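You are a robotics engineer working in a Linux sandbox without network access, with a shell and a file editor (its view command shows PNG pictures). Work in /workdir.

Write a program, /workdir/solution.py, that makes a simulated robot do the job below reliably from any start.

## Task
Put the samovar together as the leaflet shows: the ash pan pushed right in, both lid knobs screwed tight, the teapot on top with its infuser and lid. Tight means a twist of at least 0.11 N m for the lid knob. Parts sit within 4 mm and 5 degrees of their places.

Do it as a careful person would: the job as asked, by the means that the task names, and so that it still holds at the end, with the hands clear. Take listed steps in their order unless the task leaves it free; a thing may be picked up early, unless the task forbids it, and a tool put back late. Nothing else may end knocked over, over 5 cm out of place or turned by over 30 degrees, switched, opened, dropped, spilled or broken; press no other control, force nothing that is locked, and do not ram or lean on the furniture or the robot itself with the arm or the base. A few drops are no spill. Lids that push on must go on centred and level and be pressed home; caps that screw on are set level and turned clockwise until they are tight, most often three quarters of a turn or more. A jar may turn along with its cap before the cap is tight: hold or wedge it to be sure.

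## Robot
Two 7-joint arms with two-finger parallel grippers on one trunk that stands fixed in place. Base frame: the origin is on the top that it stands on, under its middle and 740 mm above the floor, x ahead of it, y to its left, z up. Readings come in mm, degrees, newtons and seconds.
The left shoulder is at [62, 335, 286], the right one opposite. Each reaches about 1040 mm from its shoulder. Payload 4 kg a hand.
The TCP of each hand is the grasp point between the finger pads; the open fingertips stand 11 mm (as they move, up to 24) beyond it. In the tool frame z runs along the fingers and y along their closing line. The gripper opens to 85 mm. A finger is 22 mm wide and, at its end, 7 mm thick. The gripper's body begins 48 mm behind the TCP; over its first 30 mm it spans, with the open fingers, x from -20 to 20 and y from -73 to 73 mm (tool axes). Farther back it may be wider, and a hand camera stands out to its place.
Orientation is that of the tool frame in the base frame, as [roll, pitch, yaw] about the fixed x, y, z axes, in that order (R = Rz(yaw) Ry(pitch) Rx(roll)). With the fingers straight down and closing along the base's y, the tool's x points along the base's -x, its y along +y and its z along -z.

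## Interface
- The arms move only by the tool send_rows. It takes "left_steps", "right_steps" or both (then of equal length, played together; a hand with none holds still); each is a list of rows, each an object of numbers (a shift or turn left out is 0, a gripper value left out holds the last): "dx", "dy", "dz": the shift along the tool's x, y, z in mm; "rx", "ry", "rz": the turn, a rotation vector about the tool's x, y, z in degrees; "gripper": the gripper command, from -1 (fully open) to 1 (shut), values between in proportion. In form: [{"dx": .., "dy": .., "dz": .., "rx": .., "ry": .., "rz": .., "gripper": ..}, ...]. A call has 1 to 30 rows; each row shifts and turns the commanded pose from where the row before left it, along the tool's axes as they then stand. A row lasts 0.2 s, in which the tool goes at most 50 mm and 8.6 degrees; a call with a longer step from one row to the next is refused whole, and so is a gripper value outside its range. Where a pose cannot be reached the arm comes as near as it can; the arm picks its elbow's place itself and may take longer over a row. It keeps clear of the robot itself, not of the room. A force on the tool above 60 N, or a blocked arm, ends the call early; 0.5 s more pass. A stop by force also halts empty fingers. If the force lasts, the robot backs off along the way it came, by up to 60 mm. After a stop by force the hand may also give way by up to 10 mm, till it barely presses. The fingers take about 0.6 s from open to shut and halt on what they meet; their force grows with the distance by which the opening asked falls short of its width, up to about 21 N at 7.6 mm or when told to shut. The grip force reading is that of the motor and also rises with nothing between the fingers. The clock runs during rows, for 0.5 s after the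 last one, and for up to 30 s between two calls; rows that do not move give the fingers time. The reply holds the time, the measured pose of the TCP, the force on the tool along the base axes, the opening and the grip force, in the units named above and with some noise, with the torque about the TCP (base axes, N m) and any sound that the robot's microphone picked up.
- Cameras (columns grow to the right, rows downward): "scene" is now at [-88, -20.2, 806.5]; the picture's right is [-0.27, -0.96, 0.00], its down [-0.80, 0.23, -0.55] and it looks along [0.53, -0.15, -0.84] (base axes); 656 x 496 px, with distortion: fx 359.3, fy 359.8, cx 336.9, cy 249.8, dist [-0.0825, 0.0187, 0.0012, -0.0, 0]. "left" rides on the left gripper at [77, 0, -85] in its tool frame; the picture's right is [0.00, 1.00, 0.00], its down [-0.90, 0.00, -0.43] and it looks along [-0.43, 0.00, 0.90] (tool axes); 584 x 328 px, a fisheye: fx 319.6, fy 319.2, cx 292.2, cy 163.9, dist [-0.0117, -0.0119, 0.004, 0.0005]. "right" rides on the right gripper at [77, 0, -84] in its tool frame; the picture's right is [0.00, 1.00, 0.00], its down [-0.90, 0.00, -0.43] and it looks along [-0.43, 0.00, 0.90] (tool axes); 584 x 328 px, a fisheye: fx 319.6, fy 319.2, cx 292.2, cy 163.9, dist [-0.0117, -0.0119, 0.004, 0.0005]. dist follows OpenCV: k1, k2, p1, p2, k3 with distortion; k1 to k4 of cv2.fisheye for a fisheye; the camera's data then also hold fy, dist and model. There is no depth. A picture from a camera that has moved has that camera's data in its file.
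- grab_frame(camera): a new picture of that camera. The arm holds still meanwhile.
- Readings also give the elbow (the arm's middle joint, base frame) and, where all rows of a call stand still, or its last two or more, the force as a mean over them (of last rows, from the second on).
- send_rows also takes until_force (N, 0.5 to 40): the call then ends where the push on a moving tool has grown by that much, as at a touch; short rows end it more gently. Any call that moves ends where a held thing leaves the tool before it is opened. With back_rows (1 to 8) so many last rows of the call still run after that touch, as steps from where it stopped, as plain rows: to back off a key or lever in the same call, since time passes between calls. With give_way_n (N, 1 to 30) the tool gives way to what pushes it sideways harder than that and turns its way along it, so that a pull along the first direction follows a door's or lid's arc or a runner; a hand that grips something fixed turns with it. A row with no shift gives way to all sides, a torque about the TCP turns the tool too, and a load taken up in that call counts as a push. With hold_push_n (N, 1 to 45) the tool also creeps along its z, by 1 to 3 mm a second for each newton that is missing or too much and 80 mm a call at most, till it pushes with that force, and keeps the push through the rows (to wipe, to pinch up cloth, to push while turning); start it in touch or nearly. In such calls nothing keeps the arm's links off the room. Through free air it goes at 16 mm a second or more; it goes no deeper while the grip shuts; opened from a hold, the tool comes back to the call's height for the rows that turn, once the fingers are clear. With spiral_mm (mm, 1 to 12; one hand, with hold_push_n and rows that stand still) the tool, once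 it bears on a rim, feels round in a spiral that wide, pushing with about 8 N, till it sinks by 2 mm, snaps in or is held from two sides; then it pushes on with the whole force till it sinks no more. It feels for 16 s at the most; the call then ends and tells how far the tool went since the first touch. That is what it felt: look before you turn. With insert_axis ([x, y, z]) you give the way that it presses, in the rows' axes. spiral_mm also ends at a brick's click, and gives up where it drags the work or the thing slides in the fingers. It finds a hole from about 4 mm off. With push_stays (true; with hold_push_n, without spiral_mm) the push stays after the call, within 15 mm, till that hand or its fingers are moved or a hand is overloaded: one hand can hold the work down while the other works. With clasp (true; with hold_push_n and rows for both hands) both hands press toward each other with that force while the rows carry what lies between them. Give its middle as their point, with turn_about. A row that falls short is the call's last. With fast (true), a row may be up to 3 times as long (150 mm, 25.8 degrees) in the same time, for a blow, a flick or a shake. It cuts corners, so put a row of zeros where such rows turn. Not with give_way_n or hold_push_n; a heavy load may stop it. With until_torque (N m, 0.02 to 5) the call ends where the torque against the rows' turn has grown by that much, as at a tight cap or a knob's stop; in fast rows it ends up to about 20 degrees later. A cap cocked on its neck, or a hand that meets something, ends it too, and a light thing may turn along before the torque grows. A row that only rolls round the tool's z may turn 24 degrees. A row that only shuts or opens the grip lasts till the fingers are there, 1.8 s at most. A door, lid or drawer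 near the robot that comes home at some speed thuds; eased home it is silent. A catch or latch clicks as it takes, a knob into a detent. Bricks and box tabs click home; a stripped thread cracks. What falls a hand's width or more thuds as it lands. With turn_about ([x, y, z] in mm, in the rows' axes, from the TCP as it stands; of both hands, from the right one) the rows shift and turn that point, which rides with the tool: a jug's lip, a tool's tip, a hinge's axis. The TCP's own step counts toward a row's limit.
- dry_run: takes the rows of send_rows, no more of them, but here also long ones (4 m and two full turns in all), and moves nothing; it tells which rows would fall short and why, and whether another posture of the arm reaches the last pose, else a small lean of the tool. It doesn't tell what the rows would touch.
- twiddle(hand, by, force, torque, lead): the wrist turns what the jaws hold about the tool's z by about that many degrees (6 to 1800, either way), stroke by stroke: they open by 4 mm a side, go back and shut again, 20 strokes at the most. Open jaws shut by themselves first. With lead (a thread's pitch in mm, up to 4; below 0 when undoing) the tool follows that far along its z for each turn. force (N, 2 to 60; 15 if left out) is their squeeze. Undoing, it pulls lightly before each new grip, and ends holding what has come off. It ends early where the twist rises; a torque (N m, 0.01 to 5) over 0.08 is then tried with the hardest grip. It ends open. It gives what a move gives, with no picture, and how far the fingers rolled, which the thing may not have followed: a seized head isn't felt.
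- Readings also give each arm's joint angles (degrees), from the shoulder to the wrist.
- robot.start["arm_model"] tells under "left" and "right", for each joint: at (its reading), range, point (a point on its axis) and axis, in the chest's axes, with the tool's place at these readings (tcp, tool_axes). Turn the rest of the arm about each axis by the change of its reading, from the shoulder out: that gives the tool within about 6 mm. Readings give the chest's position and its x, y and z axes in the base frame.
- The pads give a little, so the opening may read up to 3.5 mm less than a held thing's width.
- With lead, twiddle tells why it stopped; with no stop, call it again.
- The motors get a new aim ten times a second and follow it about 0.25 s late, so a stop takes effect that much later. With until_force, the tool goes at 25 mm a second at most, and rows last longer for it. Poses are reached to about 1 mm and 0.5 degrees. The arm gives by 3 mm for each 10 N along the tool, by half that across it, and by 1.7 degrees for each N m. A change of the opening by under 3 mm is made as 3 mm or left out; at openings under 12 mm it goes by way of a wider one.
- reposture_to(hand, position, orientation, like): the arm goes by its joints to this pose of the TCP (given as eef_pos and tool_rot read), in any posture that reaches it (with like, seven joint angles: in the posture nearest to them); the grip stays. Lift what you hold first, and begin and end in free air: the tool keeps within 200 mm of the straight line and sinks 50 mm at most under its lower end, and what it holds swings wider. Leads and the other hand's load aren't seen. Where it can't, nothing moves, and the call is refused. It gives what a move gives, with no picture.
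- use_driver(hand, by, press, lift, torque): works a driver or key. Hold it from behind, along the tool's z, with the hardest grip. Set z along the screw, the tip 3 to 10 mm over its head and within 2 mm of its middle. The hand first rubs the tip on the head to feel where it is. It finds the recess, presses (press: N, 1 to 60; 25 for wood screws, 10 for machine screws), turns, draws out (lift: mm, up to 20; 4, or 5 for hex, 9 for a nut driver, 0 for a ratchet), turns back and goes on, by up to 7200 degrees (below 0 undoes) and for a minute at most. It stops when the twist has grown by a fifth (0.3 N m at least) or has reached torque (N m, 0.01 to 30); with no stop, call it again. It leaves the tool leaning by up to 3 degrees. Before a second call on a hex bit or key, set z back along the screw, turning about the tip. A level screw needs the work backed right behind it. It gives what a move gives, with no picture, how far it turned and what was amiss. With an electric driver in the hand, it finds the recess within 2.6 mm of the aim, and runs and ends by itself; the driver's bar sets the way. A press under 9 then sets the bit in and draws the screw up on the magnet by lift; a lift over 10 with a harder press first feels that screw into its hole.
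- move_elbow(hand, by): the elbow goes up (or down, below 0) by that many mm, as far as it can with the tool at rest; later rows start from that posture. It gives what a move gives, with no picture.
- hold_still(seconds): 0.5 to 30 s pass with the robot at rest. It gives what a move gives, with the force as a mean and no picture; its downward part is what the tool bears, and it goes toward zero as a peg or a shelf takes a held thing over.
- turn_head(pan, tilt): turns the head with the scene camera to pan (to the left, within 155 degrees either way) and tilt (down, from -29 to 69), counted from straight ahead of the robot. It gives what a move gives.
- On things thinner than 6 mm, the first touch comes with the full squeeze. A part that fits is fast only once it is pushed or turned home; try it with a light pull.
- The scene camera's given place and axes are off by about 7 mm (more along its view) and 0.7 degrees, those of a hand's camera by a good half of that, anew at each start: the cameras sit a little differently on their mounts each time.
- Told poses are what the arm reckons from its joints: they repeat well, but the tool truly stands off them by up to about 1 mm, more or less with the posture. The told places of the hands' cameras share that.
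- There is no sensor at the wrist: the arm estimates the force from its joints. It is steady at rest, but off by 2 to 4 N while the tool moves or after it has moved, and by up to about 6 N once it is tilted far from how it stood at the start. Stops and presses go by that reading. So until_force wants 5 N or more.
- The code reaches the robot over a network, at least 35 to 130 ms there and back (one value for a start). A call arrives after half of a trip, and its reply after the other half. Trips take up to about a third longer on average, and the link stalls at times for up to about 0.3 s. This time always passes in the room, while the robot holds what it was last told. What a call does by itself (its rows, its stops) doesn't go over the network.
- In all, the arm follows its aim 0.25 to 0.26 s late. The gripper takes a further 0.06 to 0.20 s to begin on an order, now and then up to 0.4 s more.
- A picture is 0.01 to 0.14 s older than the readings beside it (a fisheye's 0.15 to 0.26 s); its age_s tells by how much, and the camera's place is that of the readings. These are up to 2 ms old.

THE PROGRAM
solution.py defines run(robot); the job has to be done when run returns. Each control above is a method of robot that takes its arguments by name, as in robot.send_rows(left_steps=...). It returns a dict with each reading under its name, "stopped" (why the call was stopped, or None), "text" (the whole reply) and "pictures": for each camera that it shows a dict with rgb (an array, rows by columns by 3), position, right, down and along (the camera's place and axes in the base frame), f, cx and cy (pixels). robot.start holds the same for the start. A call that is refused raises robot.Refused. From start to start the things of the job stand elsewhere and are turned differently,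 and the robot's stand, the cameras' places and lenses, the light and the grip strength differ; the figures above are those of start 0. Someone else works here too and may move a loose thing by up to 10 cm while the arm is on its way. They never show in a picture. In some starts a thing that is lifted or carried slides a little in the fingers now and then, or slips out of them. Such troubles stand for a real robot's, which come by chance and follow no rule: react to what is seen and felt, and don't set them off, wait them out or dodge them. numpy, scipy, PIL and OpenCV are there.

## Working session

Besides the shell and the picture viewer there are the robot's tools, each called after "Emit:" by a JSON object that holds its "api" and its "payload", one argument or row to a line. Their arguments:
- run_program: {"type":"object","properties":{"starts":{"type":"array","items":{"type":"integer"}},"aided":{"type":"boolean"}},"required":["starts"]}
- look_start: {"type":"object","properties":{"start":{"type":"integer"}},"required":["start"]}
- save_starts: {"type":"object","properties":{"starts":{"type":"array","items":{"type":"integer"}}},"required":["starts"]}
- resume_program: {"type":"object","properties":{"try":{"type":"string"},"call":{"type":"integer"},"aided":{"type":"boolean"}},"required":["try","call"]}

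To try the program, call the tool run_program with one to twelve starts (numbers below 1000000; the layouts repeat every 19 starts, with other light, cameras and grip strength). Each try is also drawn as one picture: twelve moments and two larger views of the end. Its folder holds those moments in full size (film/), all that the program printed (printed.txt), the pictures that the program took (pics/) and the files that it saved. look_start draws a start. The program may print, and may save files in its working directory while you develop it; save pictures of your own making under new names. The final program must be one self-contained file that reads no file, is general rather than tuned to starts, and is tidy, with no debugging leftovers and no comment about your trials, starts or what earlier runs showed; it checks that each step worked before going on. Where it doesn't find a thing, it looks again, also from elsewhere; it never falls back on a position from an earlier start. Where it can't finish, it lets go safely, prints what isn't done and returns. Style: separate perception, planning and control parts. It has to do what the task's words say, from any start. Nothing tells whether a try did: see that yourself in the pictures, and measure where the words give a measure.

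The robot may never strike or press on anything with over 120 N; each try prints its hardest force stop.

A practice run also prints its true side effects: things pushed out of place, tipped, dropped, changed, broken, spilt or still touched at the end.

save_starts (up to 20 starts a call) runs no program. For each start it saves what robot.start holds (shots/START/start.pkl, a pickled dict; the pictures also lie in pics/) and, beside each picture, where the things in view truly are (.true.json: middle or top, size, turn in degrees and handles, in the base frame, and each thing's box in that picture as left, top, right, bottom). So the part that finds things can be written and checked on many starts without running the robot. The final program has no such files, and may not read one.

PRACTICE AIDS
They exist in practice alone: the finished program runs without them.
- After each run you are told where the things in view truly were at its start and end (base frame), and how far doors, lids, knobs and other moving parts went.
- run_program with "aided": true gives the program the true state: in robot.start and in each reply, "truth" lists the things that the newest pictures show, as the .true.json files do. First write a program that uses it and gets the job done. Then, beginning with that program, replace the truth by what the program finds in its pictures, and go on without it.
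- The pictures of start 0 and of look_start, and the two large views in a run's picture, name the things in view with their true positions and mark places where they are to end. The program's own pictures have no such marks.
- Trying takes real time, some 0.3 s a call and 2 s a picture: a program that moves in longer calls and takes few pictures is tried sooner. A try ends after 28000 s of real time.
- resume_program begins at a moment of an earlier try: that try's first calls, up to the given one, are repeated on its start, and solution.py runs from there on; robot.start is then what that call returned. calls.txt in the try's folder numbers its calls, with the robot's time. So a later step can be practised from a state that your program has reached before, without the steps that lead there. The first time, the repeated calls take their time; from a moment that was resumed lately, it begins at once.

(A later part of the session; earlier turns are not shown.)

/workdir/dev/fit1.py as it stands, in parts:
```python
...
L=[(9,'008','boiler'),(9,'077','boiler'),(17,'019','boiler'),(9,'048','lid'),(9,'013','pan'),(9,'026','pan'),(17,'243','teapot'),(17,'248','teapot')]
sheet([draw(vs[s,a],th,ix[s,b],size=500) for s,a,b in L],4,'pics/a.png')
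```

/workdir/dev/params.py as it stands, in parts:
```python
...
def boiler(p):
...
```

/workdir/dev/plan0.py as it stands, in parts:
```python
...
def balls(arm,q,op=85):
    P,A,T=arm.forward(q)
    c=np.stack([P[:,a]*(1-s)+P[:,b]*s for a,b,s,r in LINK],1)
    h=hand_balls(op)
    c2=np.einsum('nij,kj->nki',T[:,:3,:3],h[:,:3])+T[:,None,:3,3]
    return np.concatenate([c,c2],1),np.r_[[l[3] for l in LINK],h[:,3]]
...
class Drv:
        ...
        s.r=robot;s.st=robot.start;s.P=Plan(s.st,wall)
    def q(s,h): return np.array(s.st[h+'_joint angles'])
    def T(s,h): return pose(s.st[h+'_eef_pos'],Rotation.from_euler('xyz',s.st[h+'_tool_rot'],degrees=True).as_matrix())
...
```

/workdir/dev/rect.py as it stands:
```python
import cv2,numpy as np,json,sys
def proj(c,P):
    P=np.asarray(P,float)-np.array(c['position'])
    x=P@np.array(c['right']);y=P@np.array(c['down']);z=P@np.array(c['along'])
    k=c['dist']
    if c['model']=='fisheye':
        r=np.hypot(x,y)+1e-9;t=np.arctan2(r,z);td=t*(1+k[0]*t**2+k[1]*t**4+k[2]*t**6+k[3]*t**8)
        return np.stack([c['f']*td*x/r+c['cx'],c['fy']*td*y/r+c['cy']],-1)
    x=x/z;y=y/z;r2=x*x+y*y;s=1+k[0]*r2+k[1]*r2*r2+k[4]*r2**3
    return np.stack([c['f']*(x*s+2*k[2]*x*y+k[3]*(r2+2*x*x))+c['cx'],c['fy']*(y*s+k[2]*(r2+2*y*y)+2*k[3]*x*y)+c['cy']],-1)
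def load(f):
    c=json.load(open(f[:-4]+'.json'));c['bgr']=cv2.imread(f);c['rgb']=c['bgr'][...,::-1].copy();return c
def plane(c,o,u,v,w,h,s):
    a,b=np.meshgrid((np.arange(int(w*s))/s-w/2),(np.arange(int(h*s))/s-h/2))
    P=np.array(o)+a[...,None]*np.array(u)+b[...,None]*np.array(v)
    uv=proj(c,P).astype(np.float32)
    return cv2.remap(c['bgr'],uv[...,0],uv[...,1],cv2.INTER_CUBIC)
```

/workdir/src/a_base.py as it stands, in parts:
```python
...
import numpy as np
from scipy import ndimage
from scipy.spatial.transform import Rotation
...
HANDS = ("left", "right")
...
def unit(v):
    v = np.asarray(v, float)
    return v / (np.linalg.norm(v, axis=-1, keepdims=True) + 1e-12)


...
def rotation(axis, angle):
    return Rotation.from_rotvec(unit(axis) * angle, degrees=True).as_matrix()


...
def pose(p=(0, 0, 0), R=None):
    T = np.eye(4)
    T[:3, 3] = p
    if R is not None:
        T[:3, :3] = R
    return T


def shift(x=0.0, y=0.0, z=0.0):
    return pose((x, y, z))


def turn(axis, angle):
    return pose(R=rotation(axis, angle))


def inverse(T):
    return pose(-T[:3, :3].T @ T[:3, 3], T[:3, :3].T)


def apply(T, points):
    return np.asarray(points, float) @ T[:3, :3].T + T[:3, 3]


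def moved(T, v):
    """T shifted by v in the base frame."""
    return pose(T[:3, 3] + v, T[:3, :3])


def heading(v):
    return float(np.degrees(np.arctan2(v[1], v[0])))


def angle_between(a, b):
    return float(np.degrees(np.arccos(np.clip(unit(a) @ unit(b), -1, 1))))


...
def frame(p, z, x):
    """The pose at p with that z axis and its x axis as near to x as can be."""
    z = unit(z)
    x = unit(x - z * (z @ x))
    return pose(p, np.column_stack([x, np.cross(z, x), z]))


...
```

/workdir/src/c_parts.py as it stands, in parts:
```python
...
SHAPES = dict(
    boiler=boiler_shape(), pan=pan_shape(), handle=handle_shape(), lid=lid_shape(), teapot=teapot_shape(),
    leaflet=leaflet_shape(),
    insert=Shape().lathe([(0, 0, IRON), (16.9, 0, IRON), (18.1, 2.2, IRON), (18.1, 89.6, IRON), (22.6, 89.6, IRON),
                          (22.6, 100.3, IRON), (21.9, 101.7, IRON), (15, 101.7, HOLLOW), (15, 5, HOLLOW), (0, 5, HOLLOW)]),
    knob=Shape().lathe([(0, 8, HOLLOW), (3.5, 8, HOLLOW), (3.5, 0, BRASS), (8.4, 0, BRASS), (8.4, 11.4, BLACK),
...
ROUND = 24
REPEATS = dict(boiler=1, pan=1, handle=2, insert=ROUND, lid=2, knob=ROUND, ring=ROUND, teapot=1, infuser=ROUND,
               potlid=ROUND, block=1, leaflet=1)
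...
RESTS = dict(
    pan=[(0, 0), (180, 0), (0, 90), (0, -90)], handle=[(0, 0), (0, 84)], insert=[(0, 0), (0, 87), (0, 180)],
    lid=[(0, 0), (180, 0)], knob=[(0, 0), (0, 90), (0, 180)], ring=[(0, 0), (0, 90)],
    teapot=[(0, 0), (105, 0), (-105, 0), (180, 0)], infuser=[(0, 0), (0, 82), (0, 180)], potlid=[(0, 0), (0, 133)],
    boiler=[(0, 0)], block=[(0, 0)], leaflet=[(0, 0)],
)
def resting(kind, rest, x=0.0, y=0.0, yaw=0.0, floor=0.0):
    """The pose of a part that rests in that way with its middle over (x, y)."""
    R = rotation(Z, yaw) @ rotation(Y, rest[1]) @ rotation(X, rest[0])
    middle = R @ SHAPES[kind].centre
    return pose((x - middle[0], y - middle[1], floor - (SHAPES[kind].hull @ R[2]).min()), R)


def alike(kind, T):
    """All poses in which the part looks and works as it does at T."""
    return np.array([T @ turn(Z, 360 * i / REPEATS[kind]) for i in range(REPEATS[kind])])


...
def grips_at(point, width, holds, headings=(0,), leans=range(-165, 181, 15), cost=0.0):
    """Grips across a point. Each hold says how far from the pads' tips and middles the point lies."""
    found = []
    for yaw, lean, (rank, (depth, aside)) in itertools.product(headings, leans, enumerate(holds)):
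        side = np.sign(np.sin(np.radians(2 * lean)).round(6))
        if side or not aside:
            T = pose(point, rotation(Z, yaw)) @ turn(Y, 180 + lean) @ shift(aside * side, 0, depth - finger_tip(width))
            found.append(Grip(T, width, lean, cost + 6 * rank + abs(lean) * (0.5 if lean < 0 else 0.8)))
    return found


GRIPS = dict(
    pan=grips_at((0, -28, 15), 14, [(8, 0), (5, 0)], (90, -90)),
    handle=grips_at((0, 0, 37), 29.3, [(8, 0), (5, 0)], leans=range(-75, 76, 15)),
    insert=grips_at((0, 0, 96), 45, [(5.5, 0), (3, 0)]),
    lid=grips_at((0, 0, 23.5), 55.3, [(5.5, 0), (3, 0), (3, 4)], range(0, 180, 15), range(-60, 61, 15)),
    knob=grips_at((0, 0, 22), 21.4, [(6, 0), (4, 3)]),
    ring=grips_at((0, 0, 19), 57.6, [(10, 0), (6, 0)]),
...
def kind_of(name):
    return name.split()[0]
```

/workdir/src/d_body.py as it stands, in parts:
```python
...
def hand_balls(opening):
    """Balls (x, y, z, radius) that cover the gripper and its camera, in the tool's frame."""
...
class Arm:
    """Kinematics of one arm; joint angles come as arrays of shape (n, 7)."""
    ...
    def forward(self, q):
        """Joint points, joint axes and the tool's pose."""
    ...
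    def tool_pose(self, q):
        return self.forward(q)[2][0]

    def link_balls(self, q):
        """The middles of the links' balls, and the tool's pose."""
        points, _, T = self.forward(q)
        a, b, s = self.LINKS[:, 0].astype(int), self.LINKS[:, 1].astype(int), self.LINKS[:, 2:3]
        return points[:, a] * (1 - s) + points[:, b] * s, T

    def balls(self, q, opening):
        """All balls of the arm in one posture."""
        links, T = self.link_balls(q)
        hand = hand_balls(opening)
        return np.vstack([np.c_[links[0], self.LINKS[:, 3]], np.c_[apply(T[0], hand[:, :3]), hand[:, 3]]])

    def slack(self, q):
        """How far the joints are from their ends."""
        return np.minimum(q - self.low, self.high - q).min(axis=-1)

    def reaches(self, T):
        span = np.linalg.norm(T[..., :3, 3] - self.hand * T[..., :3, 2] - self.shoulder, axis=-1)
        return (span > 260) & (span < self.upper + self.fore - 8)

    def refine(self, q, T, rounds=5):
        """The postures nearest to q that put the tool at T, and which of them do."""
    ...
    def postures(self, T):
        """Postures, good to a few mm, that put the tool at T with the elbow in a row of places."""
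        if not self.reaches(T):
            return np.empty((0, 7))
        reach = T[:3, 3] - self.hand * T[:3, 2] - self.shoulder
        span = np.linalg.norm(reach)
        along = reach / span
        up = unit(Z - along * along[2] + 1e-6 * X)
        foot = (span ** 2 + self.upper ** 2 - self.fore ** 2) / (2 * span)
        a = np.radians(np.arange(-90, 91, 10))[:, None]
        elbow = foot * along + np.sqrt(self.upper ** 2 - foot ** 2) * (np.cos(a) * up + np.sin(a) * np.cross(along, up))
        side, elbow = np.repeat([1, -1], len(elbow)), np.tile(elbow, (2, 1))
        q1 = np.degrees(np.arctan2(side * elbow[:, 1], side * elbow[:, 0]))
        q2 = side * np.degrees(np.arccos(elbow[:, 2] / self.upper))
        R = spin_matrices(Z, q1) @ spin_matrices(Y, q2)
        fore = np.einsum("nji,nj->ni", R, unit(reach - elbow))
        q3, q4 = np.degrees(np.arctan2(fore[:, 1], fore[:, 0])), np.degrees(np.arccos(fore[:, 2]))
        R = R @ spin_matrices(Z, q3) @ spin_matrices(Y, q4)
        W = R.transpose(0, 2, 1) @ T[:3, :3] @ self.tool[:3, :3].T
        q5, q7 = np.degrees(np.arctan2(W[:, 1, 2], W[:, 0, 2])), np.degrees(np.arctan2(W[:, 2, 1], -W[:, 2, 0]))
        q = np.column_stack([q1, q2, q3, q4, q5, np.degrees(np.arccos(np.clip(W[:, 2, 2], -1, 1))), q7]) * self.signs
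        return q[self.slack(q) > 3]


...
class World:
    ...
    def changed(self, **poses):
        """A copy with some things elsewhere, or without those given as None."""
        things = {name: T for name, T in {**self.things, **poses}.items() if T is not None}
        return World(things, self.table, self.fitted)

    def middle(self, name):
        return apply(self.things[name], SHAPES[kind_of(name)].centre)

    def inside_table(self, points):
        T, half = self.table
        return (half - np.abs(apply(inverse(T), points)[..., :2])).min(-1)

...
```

```bash
cd /workdir; sed -i 's/abs(lean) \* (0.5 if lean < 0 else 0.8)/abs(lean) * (0.5 if lean > 0 else 0.8)/; s/knob=grips_at((0, 0, 22), 21.4, \[(6, 0), (4, 3)\])/knob=grips_at((0, 0, 22), 21.4, [(6, 0), (6, -5), (3, -4)])/' src/c_parts.py
sed -i 's/"""Postures, good to a few mm, that put/"""Rough postures that put/' src/d_body.py
sed -i 's/^from scipy import ndimage$/from scipy import ndimage\nfrom scipy.sparse.csgraph import dijkstra\nfrom scipy.spatial.distance import cdist/' src/a_base.py
cat > src/g_plan.py <<'E'
from d_body import *  # DEV

# ======================================================================================
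# Planning
# ======================================================================================

HOVER = 75.0  # how far back from a grip the hand looks at the part
STANDOFF = 25.0  # how far ahead of its seat a part is held for the last look
LIFT = 70.0
JOINT_WEIGHTS = np.array([1.0, 1.0, 0.8, 1.0, 0.7, 0.7, 0.5])


@dataclass
class Stance:
    """A tool pose at which something is done, with the posture from which the way to it starts."""
    T: np.ndarray
    q: np.ndarray
    end: np.ndarray
    cost: float


@dataclass
class Transfer:
    hand: str
    grip: Grip
    pick: Stance
    place: Stance
    seated: bool
    cost: float


def other(hand):
    return HANDS[1 - HANDS.index(hand)]


def way_in(seat, boiler):
    """The offsets from its final pose through which a part comes; without a seat it is put down from above."""
    if seat is None:
        return np.array([LIFT * Z, 0 * Z])
    back = -boiler[:3, :3] @ seat.way
    if back[2] > 0.5:
        return np.array([back * (seat.depth + STANDOFF), 0 * Z])
    return np.array([back * (seat.depth + 10) + 60 * Z, back * (seat.depth + 10), 0 * Z])


def steps_along(offsets, step=12.0):
    return np.vstack([np.linspace(a, b, int(np.linalg.norm(b - a) / step) + 2) for a, b in zip(offsets, offsets[1:])])


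def load_balls(kind, held):
    """Balls that stand for a part whose pose in the tool's frame is held."""
    return np.c_[apply(held, SHAPES[kind].skin), np.zeros(len(SHAPES[kind].skin))]


def swept_room(world, tools, balls, offsets=np.zeros((1, 3)), back=(0.0,)):
    """For each tool pose, the least gap while it goes through the offsets and back along its own axis."""
    centres = np.einsum("nij,kj->nki", tools[:, :3, :3], balls[:, :3]) + tools[:, None, :3, 3]
    shifts = offsets[None] - np.array(back)[None, :, None] * tools[:, None, :3, 2]
    return world.room(centres[:, None] + shifts[:, :, None], balls[:, 3], 12.0).min(1)


class Planner:
    """Chooses grips, postures and ways, always for one arm with the other one parked."""

    def __init__(self, arms):
        self.arms, self.parks = arms, {}
        self.random = np.random.default_rng(0)

    def room(self, world, hand, q, balls=np.empty((0, 4)), beside=None):
        """For each posture, the least gap from the links and the tool's balls to the room and the robot."""
        arm = self.arms[hand]
        links, T = arm.link_balls(q)
        tool = np.einsum("nij,kj->nki", T[:, :3, :3], balls[:, :3]) + T[:, None, :3, 3]
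        centres, radii = np.concatenate([links, tool], 1), np.r_[arm.LINKS[:, 3], balls[:, 3]]
        d = world.room(centres[:, 4:], radii[4:])
        coarse = np.flatnonzero((radii > 20) | (np.arange(len(radii)) % 6 == 0))
        centres, radii = centres[:, coarse], radii[coarse]
        fixed = self.arms[other(hand)].balls(self.parks[other(hand)] if beside is None else beside, 85.0)
        fixed = fixed[fixed[:, 3] > 10]
        apart = cdist(centres.reshape(-1, 3), fixed[:, :3]).reshape(len(links), len(radii), -1)
        d = np.minimum(d, (apart - radii[:, None] - fixed[:, 3]).min((1, 2)) - 10)
        own = np.linalg.norm(centres[:, 15:, None] - centres[:, None, :8], axis=-1)
        return np.minimum(d, (own - radii[15:, None] - radii[:8]).min((1, 2)))

    def strain(self, hand, q, near):
        """What a posture costs for being near the joints' ends, twisted, or far from the one before."""
        return (np.maximum(0, 22 - self.arms[hand].slack(q)) + 0.06 * (np.abs(q[:, 2]) + np.abs(q[:, 4]))
                + 0.08 * np.linalg.norm((q - near) * JOINT_WEIGHTS, axis=1))

    def stance(self, world, hand, tools, tracks, costs, near, balls):
        """The best of these tool poses. From the posture found, the arm can follow that pose's track of offsets."""
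        arm, rough = self.arms[hand], []
        for T, track, cost in zip(tools, tracks, costs):
            q = arm.postures(moved(T, track[0]))
            if len(q) and all(arm.reaches(moved(T, offset)) for offset in track[1:]):
                rough.append((cost + self.strain(hand, q, near).min(), cost, T, track, q))
        best = None
        for bound, cost, T, track, q in sorted(rough, key=lambda item: item[0]):
            if best and best.cost < bound + 3:
                break
            path, good = [], np.ones(len(q), bool)
            for offset in track:
                q, done = arm.refine(q, moved(T, offset), 7)
                good &= done & (arm.slack(q) > 5)
                path.append(q)
            if good.any():
                path = np.array(path)[:, good]
                room = self.room(world, hand, path.reshape(-1, 7), balls).reshape(len(track), -1).min(0)
                total = np.mean([self.strain(hand, q, near) for q in path], 0) + 0.5 * (40 - room) + 1e3 * (room < 6)
                i = total.argmin()
                if total[i] < 1e3 and (best is None or cost + total[i] < best.cost):
                    best = Stance(T, path[0, i], path[-1, i], cost + total[i])
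        return best

    def grip_stance(self, world, hand, name, poses, grip, near, way=None):
        """How to take a part at one of these poses or, given its way in, how to bring it there and let go."""
        tools = poses @ grip.T
        keep = (tools[:, 2, 2] < 0.05) & self.arms[hand].reaches(tools)
        without, there = world.changed(**{name: None}), world.changed(**{name: poses[0]})
        carried = steps_along(np.array([LIFT * Z, 0 * Z]) if way is None else way)
        room = np.full(len(tools), np.inf)
        for scene, opening, how in ((without, grip.width, {}), (there, grip.spread, {}),
                                    (there, grip.spread, dict(back=np.linspace(8, HOVER, 6))),
                                    (without, grip.width, dict(offsets=carried))):
            if not keep.any():
                return None
            room[keep] = np.minimum(room[keep], swept_room(scene, tools[keep], hand_balls(opening), **how))
            keep &= room > 1.0
        tools, backs = tools[keep], -HOVER * tools[keep, :3, 2]
        tracks = [[back, 0 * Z, LIFT * Z] if way is None else [*way, back] for back in backs]
        costs = 3 * np.maximum(0, 4 - room[keep]) + 0.6 * np.maximum(0, np.degrees(np.arccos(-tools[:, 2, 2])) - 45)
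        return self.stance(without, hand, tools, tracks, costs, near, np.empty((0, 4)))

    def transfer(self, world, name, goal, seat, postures, picks, hands=HANDS):
        """The best way to carry a part to a goal in one grip. picks keeps what is known of taking it."""
        kind, best = kind_of(name), None
        way = way_in(seat, world.things["boiler"])
        for grip in sorted(GRIPS[kind], key=lambda g: g.cost):
            if seat and kind == "knob" and grip.lean or best and best.cost < grip.cost + 12:
                continue
            for hand in hands:
                if (hand, grip) not in picks:
                    picks[hand, grip] = self.grip_stance(world, hand, name, alike(kind, world.things[name]), grip, postures[hand])
                pick = picks[hand, grip]
                place = pick and self.grip_stance(world, hand, name, alike(kind, goal), grip, pick.end, way)
                if place:
                    parked = np.abs(postures[other(hand)] - self.parks[other(hand)]).max() < 10
                    cost = grip.cost + pick.cost + place.cost + (0 if parked else 6)
                    if best is None or cost < best.cost:
                        best = Transfer(hand, grip, pick, place, seat is not None, cost)
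        return best

    def free_spots(self, world, name, keep_off=()):
        """Clear places on the table to put a part down at, the handiest first."""
        grid = np.mgrid[100:800:25, -600:600:25, 0:1].reshape(3, -1).T.astype(float)
        radius = SHAPES[kind_of(name)].radius
        room = world.changed(**{name: None}).room(grid[:, None, None] + [[[0, 0, 200.0]]], 0.0, 200.0)[:, 0]
        for each, T in world.things.items():
            if each != name:
                room = np.minimum(room, cdist(grid[:, :2], apply(T, SHAPES[kind_of(each)].skin)[:, :2]).min(1))
        if len(keep_off):
            room = np.minimum(room, cdist(grid[:, :2], keep_off[:, :2]).min(1))
        room = np.minimum(room, world.inside_table(grid)) - radius
        reach = cdist(grid[:, :2], [arm.shoulder[:2] for arm in self.arms.values()])
        cost = (np.maximum(0, 110 - room) + 0.3 * np.abs(reach - 480).min(1) + 0.3 * np.maximum(0, reach - 620).max(1)
                + 0.08 * np.linalg.norm(grid - world.middle(name), axis=1) + 1e3 * ((room < 25) | (reach.min(1) < 220)))
        spots = []
        while cost.min() < 1e3 and len(spots) < 5:
            spots.append(grid[cost.argmin()])
            cost[np.linalg.norm(grid - spots[-1], axis=1) < 120] = np.inf
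        return spots

    def next_transfer(self, world, name, goal, seat, postures, keep_off=(), aside=False):
        """Straight to the seat if that can be done well, else to a place on the table from which it can."""
        kind, picks = kind_of(name), {}
        direct = None if aside else self.transfer(world, name, goal, seat, postures, picks)
        if direct and direct.cost < 95:
            return direct
        tilt = angle_between(world.things[name][:3, 2], Z)
        spots = self.free_spots(world, name, keep_off)
        for rest in RESTS[kind]:
            upright = rest == RESTS[kind][0]
            if not upright and (direct or angle_between(resting(kind, rest)[:3, 2], Z) > tilt - 20):
                continue
            yaws = [0] if upright and REPEATS[kind] == ROUND else range(0, 360, 30)
            for spot in spots:
                found = [self.transfer(world, name, resting(kind, rest, *spot[:2], yaw), None, postures, picks) for yaw in yaws]
                for first in sorted(filter(None, found), key=lambda t: t.cost):
                    if aside or not upright:
                        return first
                    there = world.changed(**{name: first.place.T @ inverse(first.grip.T)})
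                    second = self.transfer(there, name, goal, seat, self.parks, {})
                    if second and (direct is None or second.cost < direct.cost - 25):
                        return first
        return direct

    def route(self, world, hand, start, goal, balls, beside=None):
        """Postures to go through from start to goal, or None."""
        arm, ends = self.arms[hand], np.array([start, goal])
        at_ends = self.room(world, hand, ends, balls, beside)

        def clear(q, margin):
            allowed = (at_ends - 2 + 0.7 * cdist(q, ends, "chebyshev")).min(1)
            return self.room(world, hand, q, balls, beside) >= np.minimum(allowed, margin)

        raised = [arm.refine(q, moved(arm.tool_pose(q), height * Z), 12) for q in ends for height in (60, 130, 220)]
        anchors = np.vstack([ends, *(q[done] for q, done in raised), self.parks.get(hand, start)])
        for margin, count, spread in ((28, 60, 15), (22, 200, 30), (12, 300, 50)):
            a, b = anchors[self.random.integers(len(anchors), size=(2, count))]
            more = np.vstack([anchors[2:], a + (b - a) * self.random.random((count, 1)) + self.random.normal(0, spread, (count, 7))])
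            more = more[(arm.slack(more) > 8) & (arm.forward(more)[2][:, 2, 2] < 0)]
            nodes = np.vstack([ends, more[clear(more, margin)] if len(more) else more])
            lengths, checked = cdist(nodes * JOINT_WEIGHTS, nodes * JOINT_WEIGHTS) + 12, set()
            for _ in range(150):
                before = dijkstra(lengths, indices=1, return_predecessors=True)[1]
                path = [0]
                while path[-1] >= 0 and path[-1] != 1:
                    path.append(before[path[-1]])
                if path[-1] < 0:
                    break
                for i, j in set(zip(path, path[1:])) - checked:
                    if not clear(np.linspace(nodes[i], nodes[j], int(lengths[i, j] / 2)), margin).all():
                        lengths[i, j] = lengths[j, i] = 0
                        break
                    checked.add((i, j))
                else:
                    return nodes[path[1:]]
        return None

    def choose_parks(self, world, postures):
        """For each arm, a posture with the hand high, close to the shoulder and away from the samovar."""
        self.parks = dict(postures)
        for hand, arm in self.arms.items():
            q = np.array([(q1, 0, 0, 85, 0, 85, np.clip(postures[hand][6], -90, 90)) for q1 in range(-120, 121, 10)], float)
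            tool = arm.forward(q)[2][:, :3, 3]
            away = np.minimum(np.linalg.norm((tool - world.middle("boiler"))[:, :2], axis=1), 550)
            room = world.room(arm.link_balls(q)[0][:, 4:], 120.0)
            self.parks[hand] = q[np.argmax(away + 0.3 * np.minimum(np.abs(tool[:, 1]), 450) + 10 * room)]
E
cat > dev/tw.py <<'E'
# truth world for planner tests
import sys,json,pickle,time
sys.path[:0]=['/workdir/src','/workdir/dev']
from g_plan import *
NAMES={'samovar boiler':'boiler','ash pan':'pan','tap handle':'handle','charcoal insert':'insert','boiler lid':'lid','teapot ring':'ring','enamel teapot':'teapot','tea infuser':'infuser','teapot lid':'potlid','lid knob':'knob','small parts block':'block','samovar leaflet':'leaflet'}
def truth_pose(t):
    k=NAMES[t['name']]
    R=rotation(Z,t['yaw'])@rotation(X,t['tilt'])
    return pose(np.array(t['centre'])-R@SHAPES[k].centre,R)
def truth_things(s):
    th={}
    for c in ('scene','left','right'):
        for t in json.load(open(f'/workdir/shots/{s}/pics/000_{c}.true.json'))['things']:
            th[t['name'],tuple(t['centre'])]=t
    out={};n=0
    for t in th.values():
        k=NAMES[t['name']]
        if k=='knob': n+=1;k+=' %d'%n
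        out[k]=truth_pose(t)
    return out
def arms_of(st):
    ch=pose(st['chest position'],np.array(st['chest axes']).T)
    return {h:Arm(st['arm_model'][h],ch) for h in HANDS}
E
cat > dev/tabs.py <<'E'
from tw import *
import rect
ims=[]
for s in range(19):
    c=rect.load(f'shots/{s}/pics/000_scene.png')
    im=rect.plane(c,(400,100,0),X,-Y,1800,1700,0.25)
    ims.append(im);cv2.putText(im,str(s),(3,14),0,.5,(0,255,255),1)
ims+=[ims[0]*0]
cv2.imwrite('pics/a.png',np.vstack([np.hstack(ims[i:i+5]) for i in range(0,20,5)]))
E
python dev/tabs.py
```

```text
(no output)
```

View /workdir/pics/a.png

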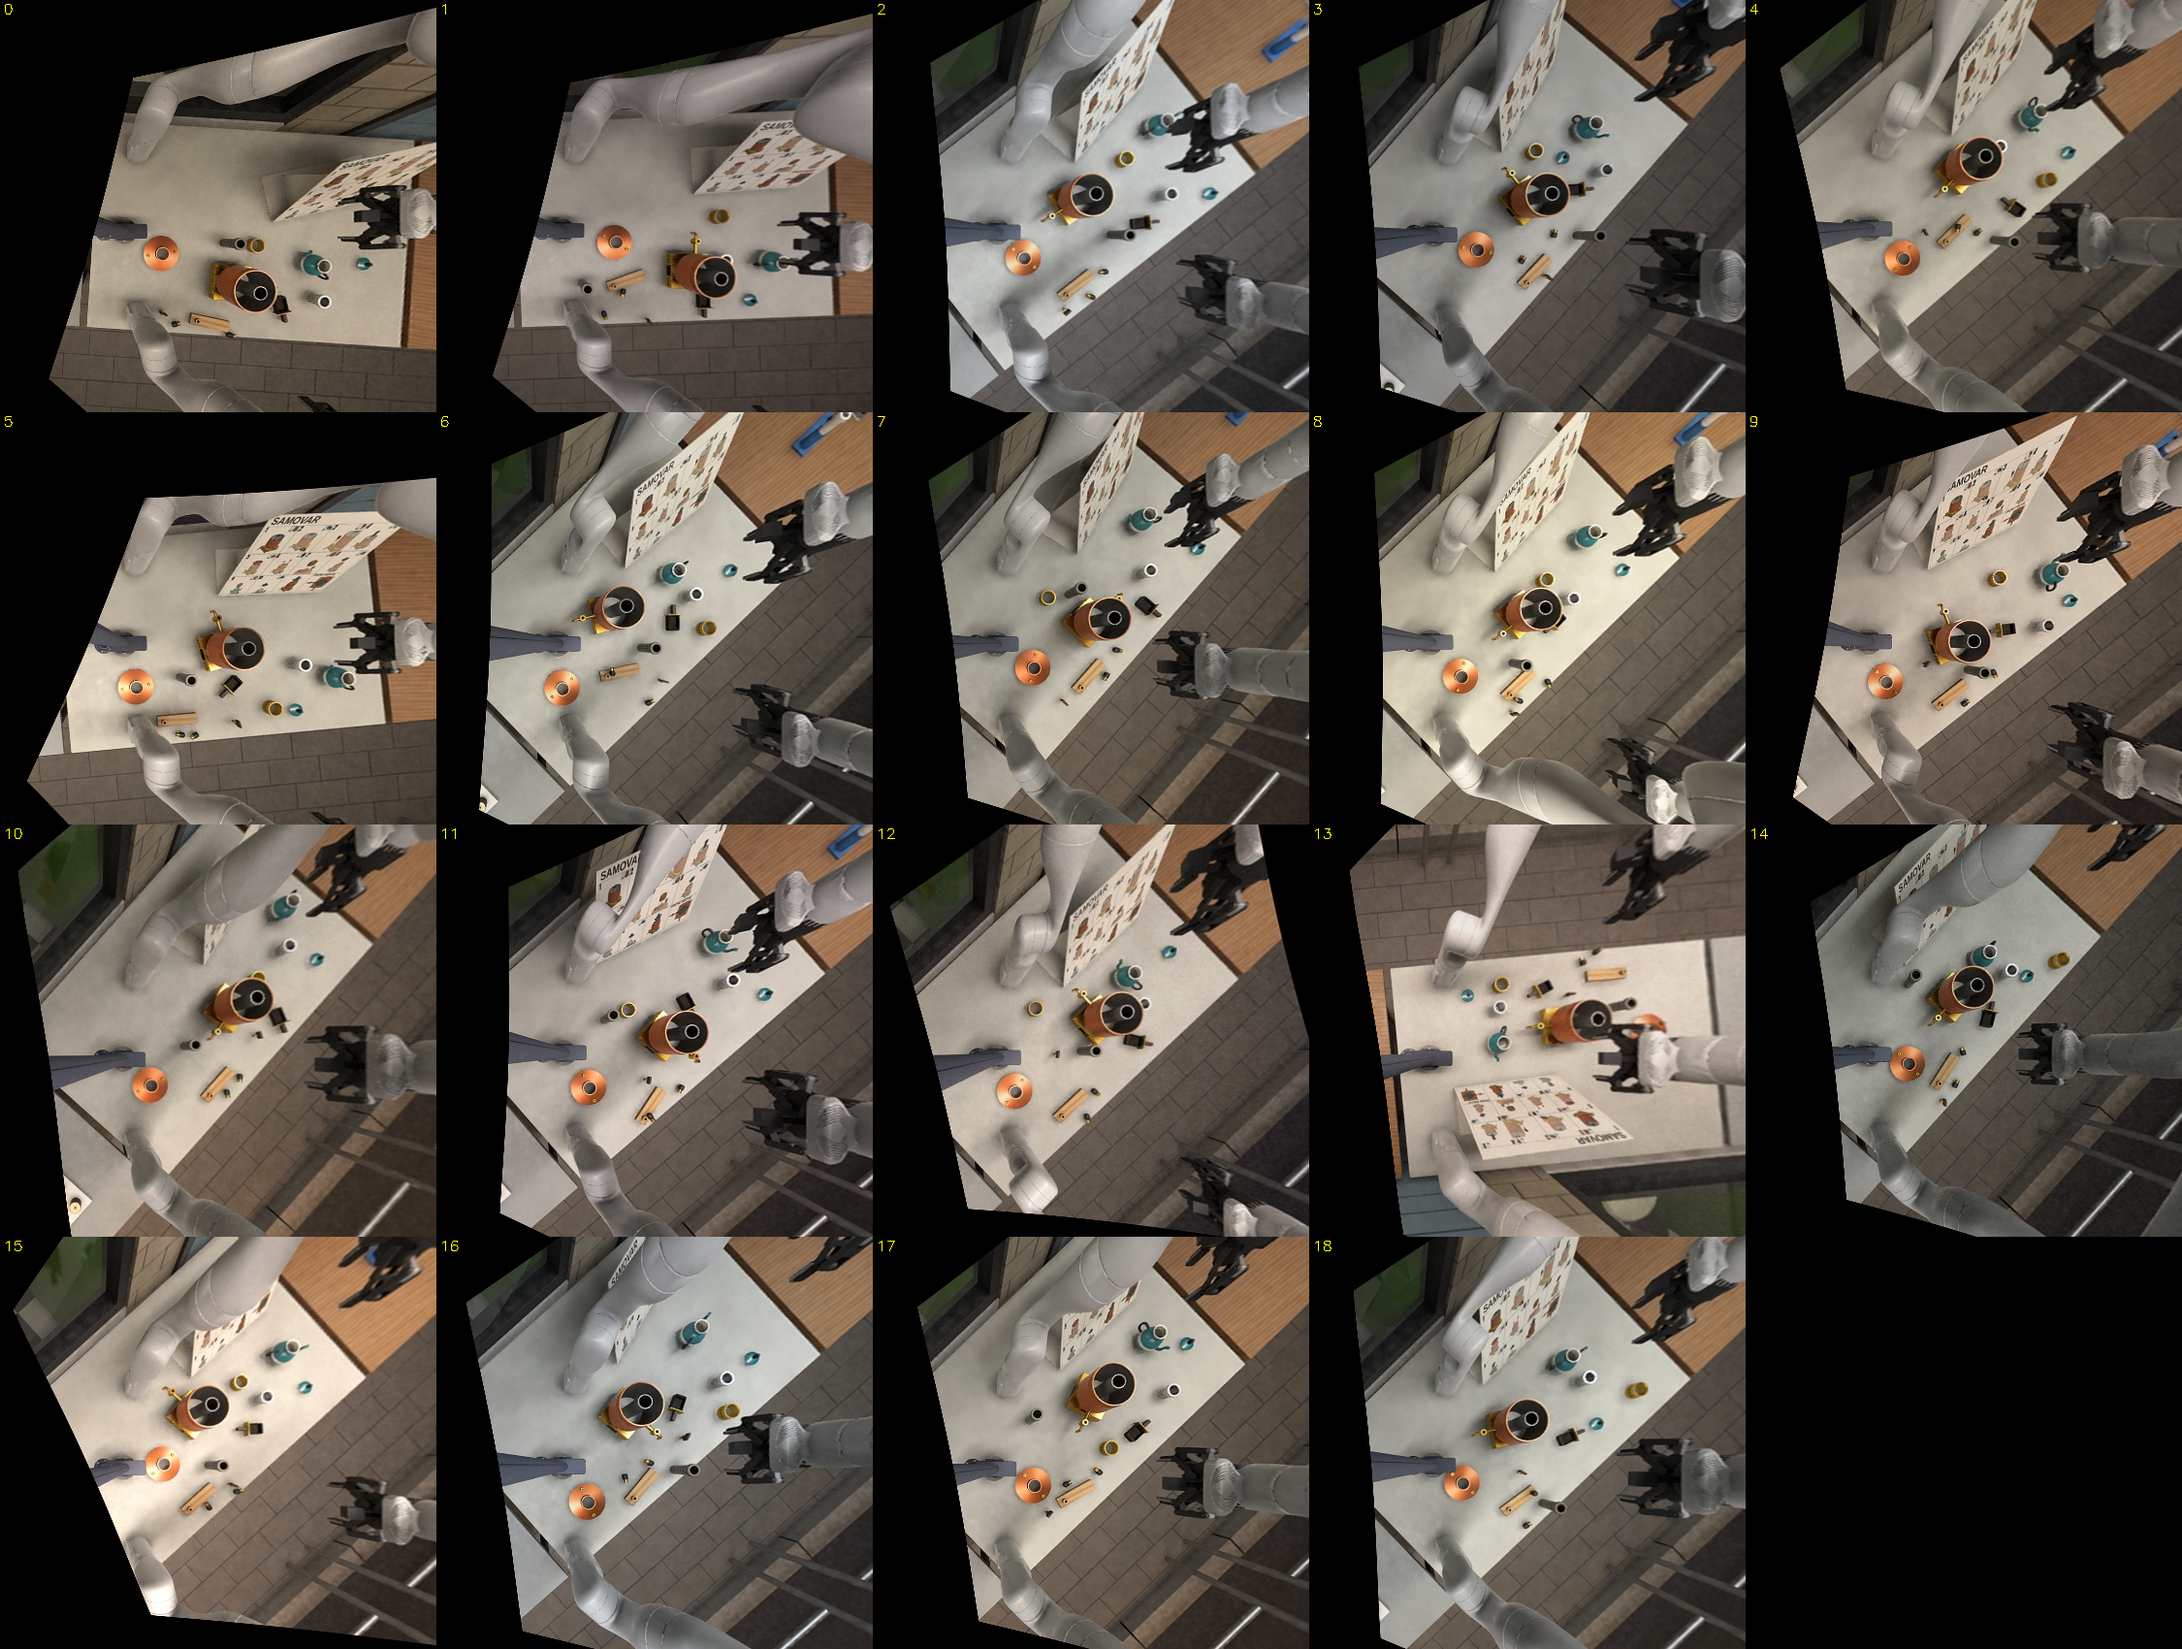

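```bash
cd /workdir; cat > src/e_camera.py <<'E'
from d_body import *  # DEV

# ======================================================================================
# Perception
# ======================================================================================


class Picture:
    """One picture with its camera. Pixels are (column, row)."""

    def __init__(self, camera, data, mount=np.eye(4)):
        axes = Rotation.from_matrix(np.column_stack([data["right"], data["down"], data["along"]])).as_matrix()
        self.camera, self.told = camera, pose(data["position"], axes)
        self.T = self.told @ mount
        self.focal, self.middle = np.array([data["f"], data.get("fy", data["f"])]), np.array([data["cx"], data["cy"]])
        self.fisheye, self.dist = data.get("model") == "fisheye", np.array(data.get("dist", np.zeros(5)), float)
        self.rgb = np.asarray(data["rgb"], np.float32) / 255
        self.open = np.ones(self.rgb.shape[:2], np.uint8)

    @property
    def eye(self):
        return self.T[:3, 3]

    def distort(self, xy):
        k, r2 = self.dist, np.sum(xy ** 2, -1, keepdims=True)
        if self.fisheye:
            return xy * (1 + r2 * (k[0] + r2 * (k[1] + r2 * (k[2] + r2 * k[3]))))
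        r2, cross = np.minimum(r2, 2.5), 2 * xy[..., :1] * xy[..., 1:]
        return xy * (1 + r2 * (k[0] + r2 * (k[1] + r2 * k[4]))) + k[2:4] * cross + k[3:1:-1] * (r2 + 2 * xy ** 2)

    def project(self, points):
        p = (points - self.eye) @ self.T[:3, :3]
        if self.fisheye:
            xy = unit(p[..., :2]) * np.arctan2(np.hypot(p[..., :1], p[..., 1:2]), p[..., 2:])
        else:
            xy = np.clip(p[..., :2] / np.maximum(p[..., 2:], 1.0), -5, 5)
        return self.distort(xy) * self.focal + self.middle

    def rays(self, pixels):
        xy = seen = (pixels - self.middle) / self.focal
        for _ in range(8):
            xy = xy + seen - self.distort(xy)
        r = np.linalg.norm(xy, axis=-1, keepdims=True)
        p = np.concatenate([unit(xy) * np.sin(r), np.cos(r)] if self.fisheye else [xy, np.ones_like(r)], -1)
        return unit(p) @ self.T[:3, :3].T

    def on_level(self, pixels, z=0.0):
        rays = self.rays(pixels)
        return self.eye + rays * (z - self.eye[2]) / np.minimum(rays[..., 2:], -0.02)

    def pixel_size(self, point):
        return np.linalg.norm(point - self.eye) / self.focal[0]

    def cover(self, points):
        """Marks what lies behind the hull of these points as hidden."""
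        cv2.fillConvexPoly(self.open, cv2.convexHull(self.project(points).round().astype(np.int32)), 0)

    def cover_balls(self, balls):
        a = np.linspace(0, 2 * np.pi, 12, endpoint=False)[:, None]
        for *centre, radius in balls:
            view = frame(centre, centre - self.eye, self.T[:3, 0])
            if view[:3, 2] @ self.T[:3, 2] > 0.2:
                self.cover(centre + radius * (np.cos(a) * view[:3, 0] + np.sin(a) * view[:3, 1]))

    def shows(self, points):
        return sample(self.open, self.project(points), cv2.INTER_NEAREST) > 0


def sample(image, pixels, how=cv2.INTER_LINEAR):
    """The image's values at pixels of any array shape; zero outside."""
    flat = pixels.reshape(-1, 2).astype(np.float32)
    padded = np.vstack([flat, np.zeros((1000 - len(flat) % 1000, 2), np.float32)]).reshape(-1, 1000, 2)
    return cv2.remap(image, padded, None, how).reshape(-1, *image.shape[2:])[:len(flat)].reshape(pixels.shape[:-1] + image.shape[2:])


def tints(rgb, white):
    """Redness, yellowness and brightness as logarithms, all zero for the table."""
    log = np.log(rgb / white + 0.03)
    return np.stack([log[..., 0] - log[..., 1], log[..., 1] - log[..., 2], np.log(np.mean(rgb / white, -1) + 0.03)], -1)


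def table_white(rgb):
    """The table's colour among these samples: the commonest of the pale, bright ones."""
    t = tints(rgb, np.ones(3))
    rgb = rgb[np.abs(t[:, :2]).max(1) < max(0.25, np.percentile(np.abs(t[:, :2]).max(1), 5))]
    white = np.median(rgb[rgb.mean(1) >= np.percentile(rgb.mean(1), 50)], 0)
    t = tints(rgb, white)
    return np.median(rgb[(np.abs(t[:, :2]).max(1) < 0.08) & (np.abs(t[:, 2]) < 0.3)], 0)


def find_table(pictures):
    """The rectangle that holds most of what looks like the table: its pose and half sizes."""
    cell, reach = 8.0, 1400
    grid = np.mgrid[-reach:reach:cell, -reach:reach:cell, 0:1].transpose(1, 2, 3, 0)[:, :, 0]
    ahead = (np.abs(grid[..., 0] - 250) < 250) & (np.abs(grid[..., 1]) < 300)
    votes, counts = np.zeros((2, *grid.shape[:2]), np.float32)
    for picture in pictures:
        seen, rgb = picture.shows(grid), sample(cv2.blur(picture.rgb, (3, 3)), picture.project(grid))
        if (seen & ahead).sum() > 300:
            t = tints(rgb, table_white(rgb[seen & ahead]))
            votes += seen * np.where((np.abs(t[..., :2]).max(-1) < 0.07) & (t[..., 2] > -0.5), 1, -1)
            counts += seen
    votes, best = votes / np.maximum(counts, 1) - 0.02, (-np.inf,)
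    for yaw in np.arange(-45, 45, 1.0):
        turned = sample(votes, (grid @ rotation(Z, yaw).T)[..., 1::-1] / cell + reach / cell)
        total, low, high = cv2.integral(turned), np.full(2, len(votes) // 2 - 15), np.full(2, len(votes) // 2 + 15)
        for axis in (0, 1) * 3:
            sums = np.take(total, high[1 - axis], 1 - axis) - np.take(total, low[1 - axis], 1 - axis)
            high[axis] = np.argmax(sums - np.minimum.accumulate(sums))
            low[axis] = np.argmin(sums[:high[axis] + 1])
        best = max(best, (sums[high[1]] - sums[low[1]], yaw, *low, *high))
    low, high = (np.reshape(best[2:], (2, 2)) - 0.5) * cell - reach
    return turn(Z, best[1]) @ shift(*(low + high) / 2), (high - low) / 2
E
cat > dev/tabs.py <<'E'
from tw import *
from e_camera import *
import rect
ims=[];out={}
for s in range(19):
    st=pickle.load(open(f'shots/{s}/start.pkl','rb'));A=arms_of(st)
    p=Picture('scene',st['pictures']['scene'])
    for h in HANDS: p.cover_balls(A[h].balls(st[h+'_joint angles'],85)+[0,0,0,8])
    t=time.time();T,half=find_table([p]);out[s]=T,half
    th=truth_things(s)
    print(s,round(time.time()-t,2),T[:2,3].round(),heading(T[:3,0]),2*half,(inverse(T)@th['leaflet'])[:2,3].round(),(inverse(T)@th['boiler'])[:2,3].round())
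    c=rect.load(f'shots/{s}/pics/000_scene.png');c['bgr'][p.open==0]//=2
    im=rect.plane(c,(400,100,0),X,-Y,1800,1700,0.2)
    P=apply(T,np.array([[1,1,0],[1,-1,0],[-1,-1,0],[-1,1,0]])*[*half,0])
    cv2.polylines(im,[np.c_[(P[:,0]+500)*.2,(950-P[:,1])*.2].astype(np.int32)],True,(0,255,0))
    ims.append(im);cv2.putText(im,str(s),(3,14),0,.5,(0,255,255),1)
ims+=[ims[0]*0]
pickle.dump(out,open('dev/tables.pkl','wb'))
cv2.imwrite('pics/a.png',np.vstack([np.hstack(ims[i:i+5]) for i in range(0,20,5)]))
E
python dev/tabs.py
```

```text
0 0.26 [532. -13.] -3.9999999999959996 [1296.  856.] [246. 210.] [ -96. -195.]
1 0.27 [479.  29.] 1.9999999999979998 [1288.  816.] [280. 228.] [  19. -187.]
2 0.28 [196. 113.] 37.999999999962 [1528.  904.] [387. 198.] [ 85. -51.]
3 0.23 [199. 108.] -40.999999999958995 [ 872. 1616.] [-231.  408.] [ 97. 123.]
4 0.2 [207. 207.] 40.999999999958995 [1520.  864.] [401. 170.] [128. -77.]
5 0.19 [340.  18.] 4.9999999999949996 [1424.  848.] [284. 253.] [ 38. -46.]
6 0.23 [106.  58.] 43.999999999955996 [1616.  856.] [514. 146.] [114. -19.]
7 0.2 [191. 140.] -41.99999999995799 [ 856. 1544.] [-170.  461.] [169.  73.]
8 0.27 [163. 102.] 43.999999999955996 [1584.  856.] [412. 170.] [ 144. -128.]
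9 0.27 [175.  75.] 37.999999999962 [1624.  856.] [413. 192.] [  70. -146.]
10 0.27 [142.  92.] -41.99999999995799 [ 864. 1728.] [-184.  539.] [127. 262.]
11 0.19 [198. 114.] 40.999999999958995 [1656.  864.] [335. 270.] [ 113. -162.]
12 0.19 [183. 127.] 42.999999999957 [1456.  856.] [382. 149.] [ 166. -128.]
13 0.18 [636. -13.] 4.9999999999949996 [1528.  896.] [-326. -150.] [-102.  151.]
14 0.17 [150. 215.] -41.99999999995799 [ 856. 1504.] [-194.  325.] [127. 130.]
15 0.18 [275. 280.] 41.99999999995799 [1208.  856.] [276. 153.] [-52. -52.]
16 0.21 [177. 254.] 40.999999999958995 [1632.  896.] [308. 241.] [ 11. -83.]
17 0.22 [193. 214.] 43.999999999955996 [1512.  864.] [392. 179.] [178. -79.]
18 0.23 [179. 101.] 42.999999999957 [1656.  856.] [385. 245.] [119. -47.]
```

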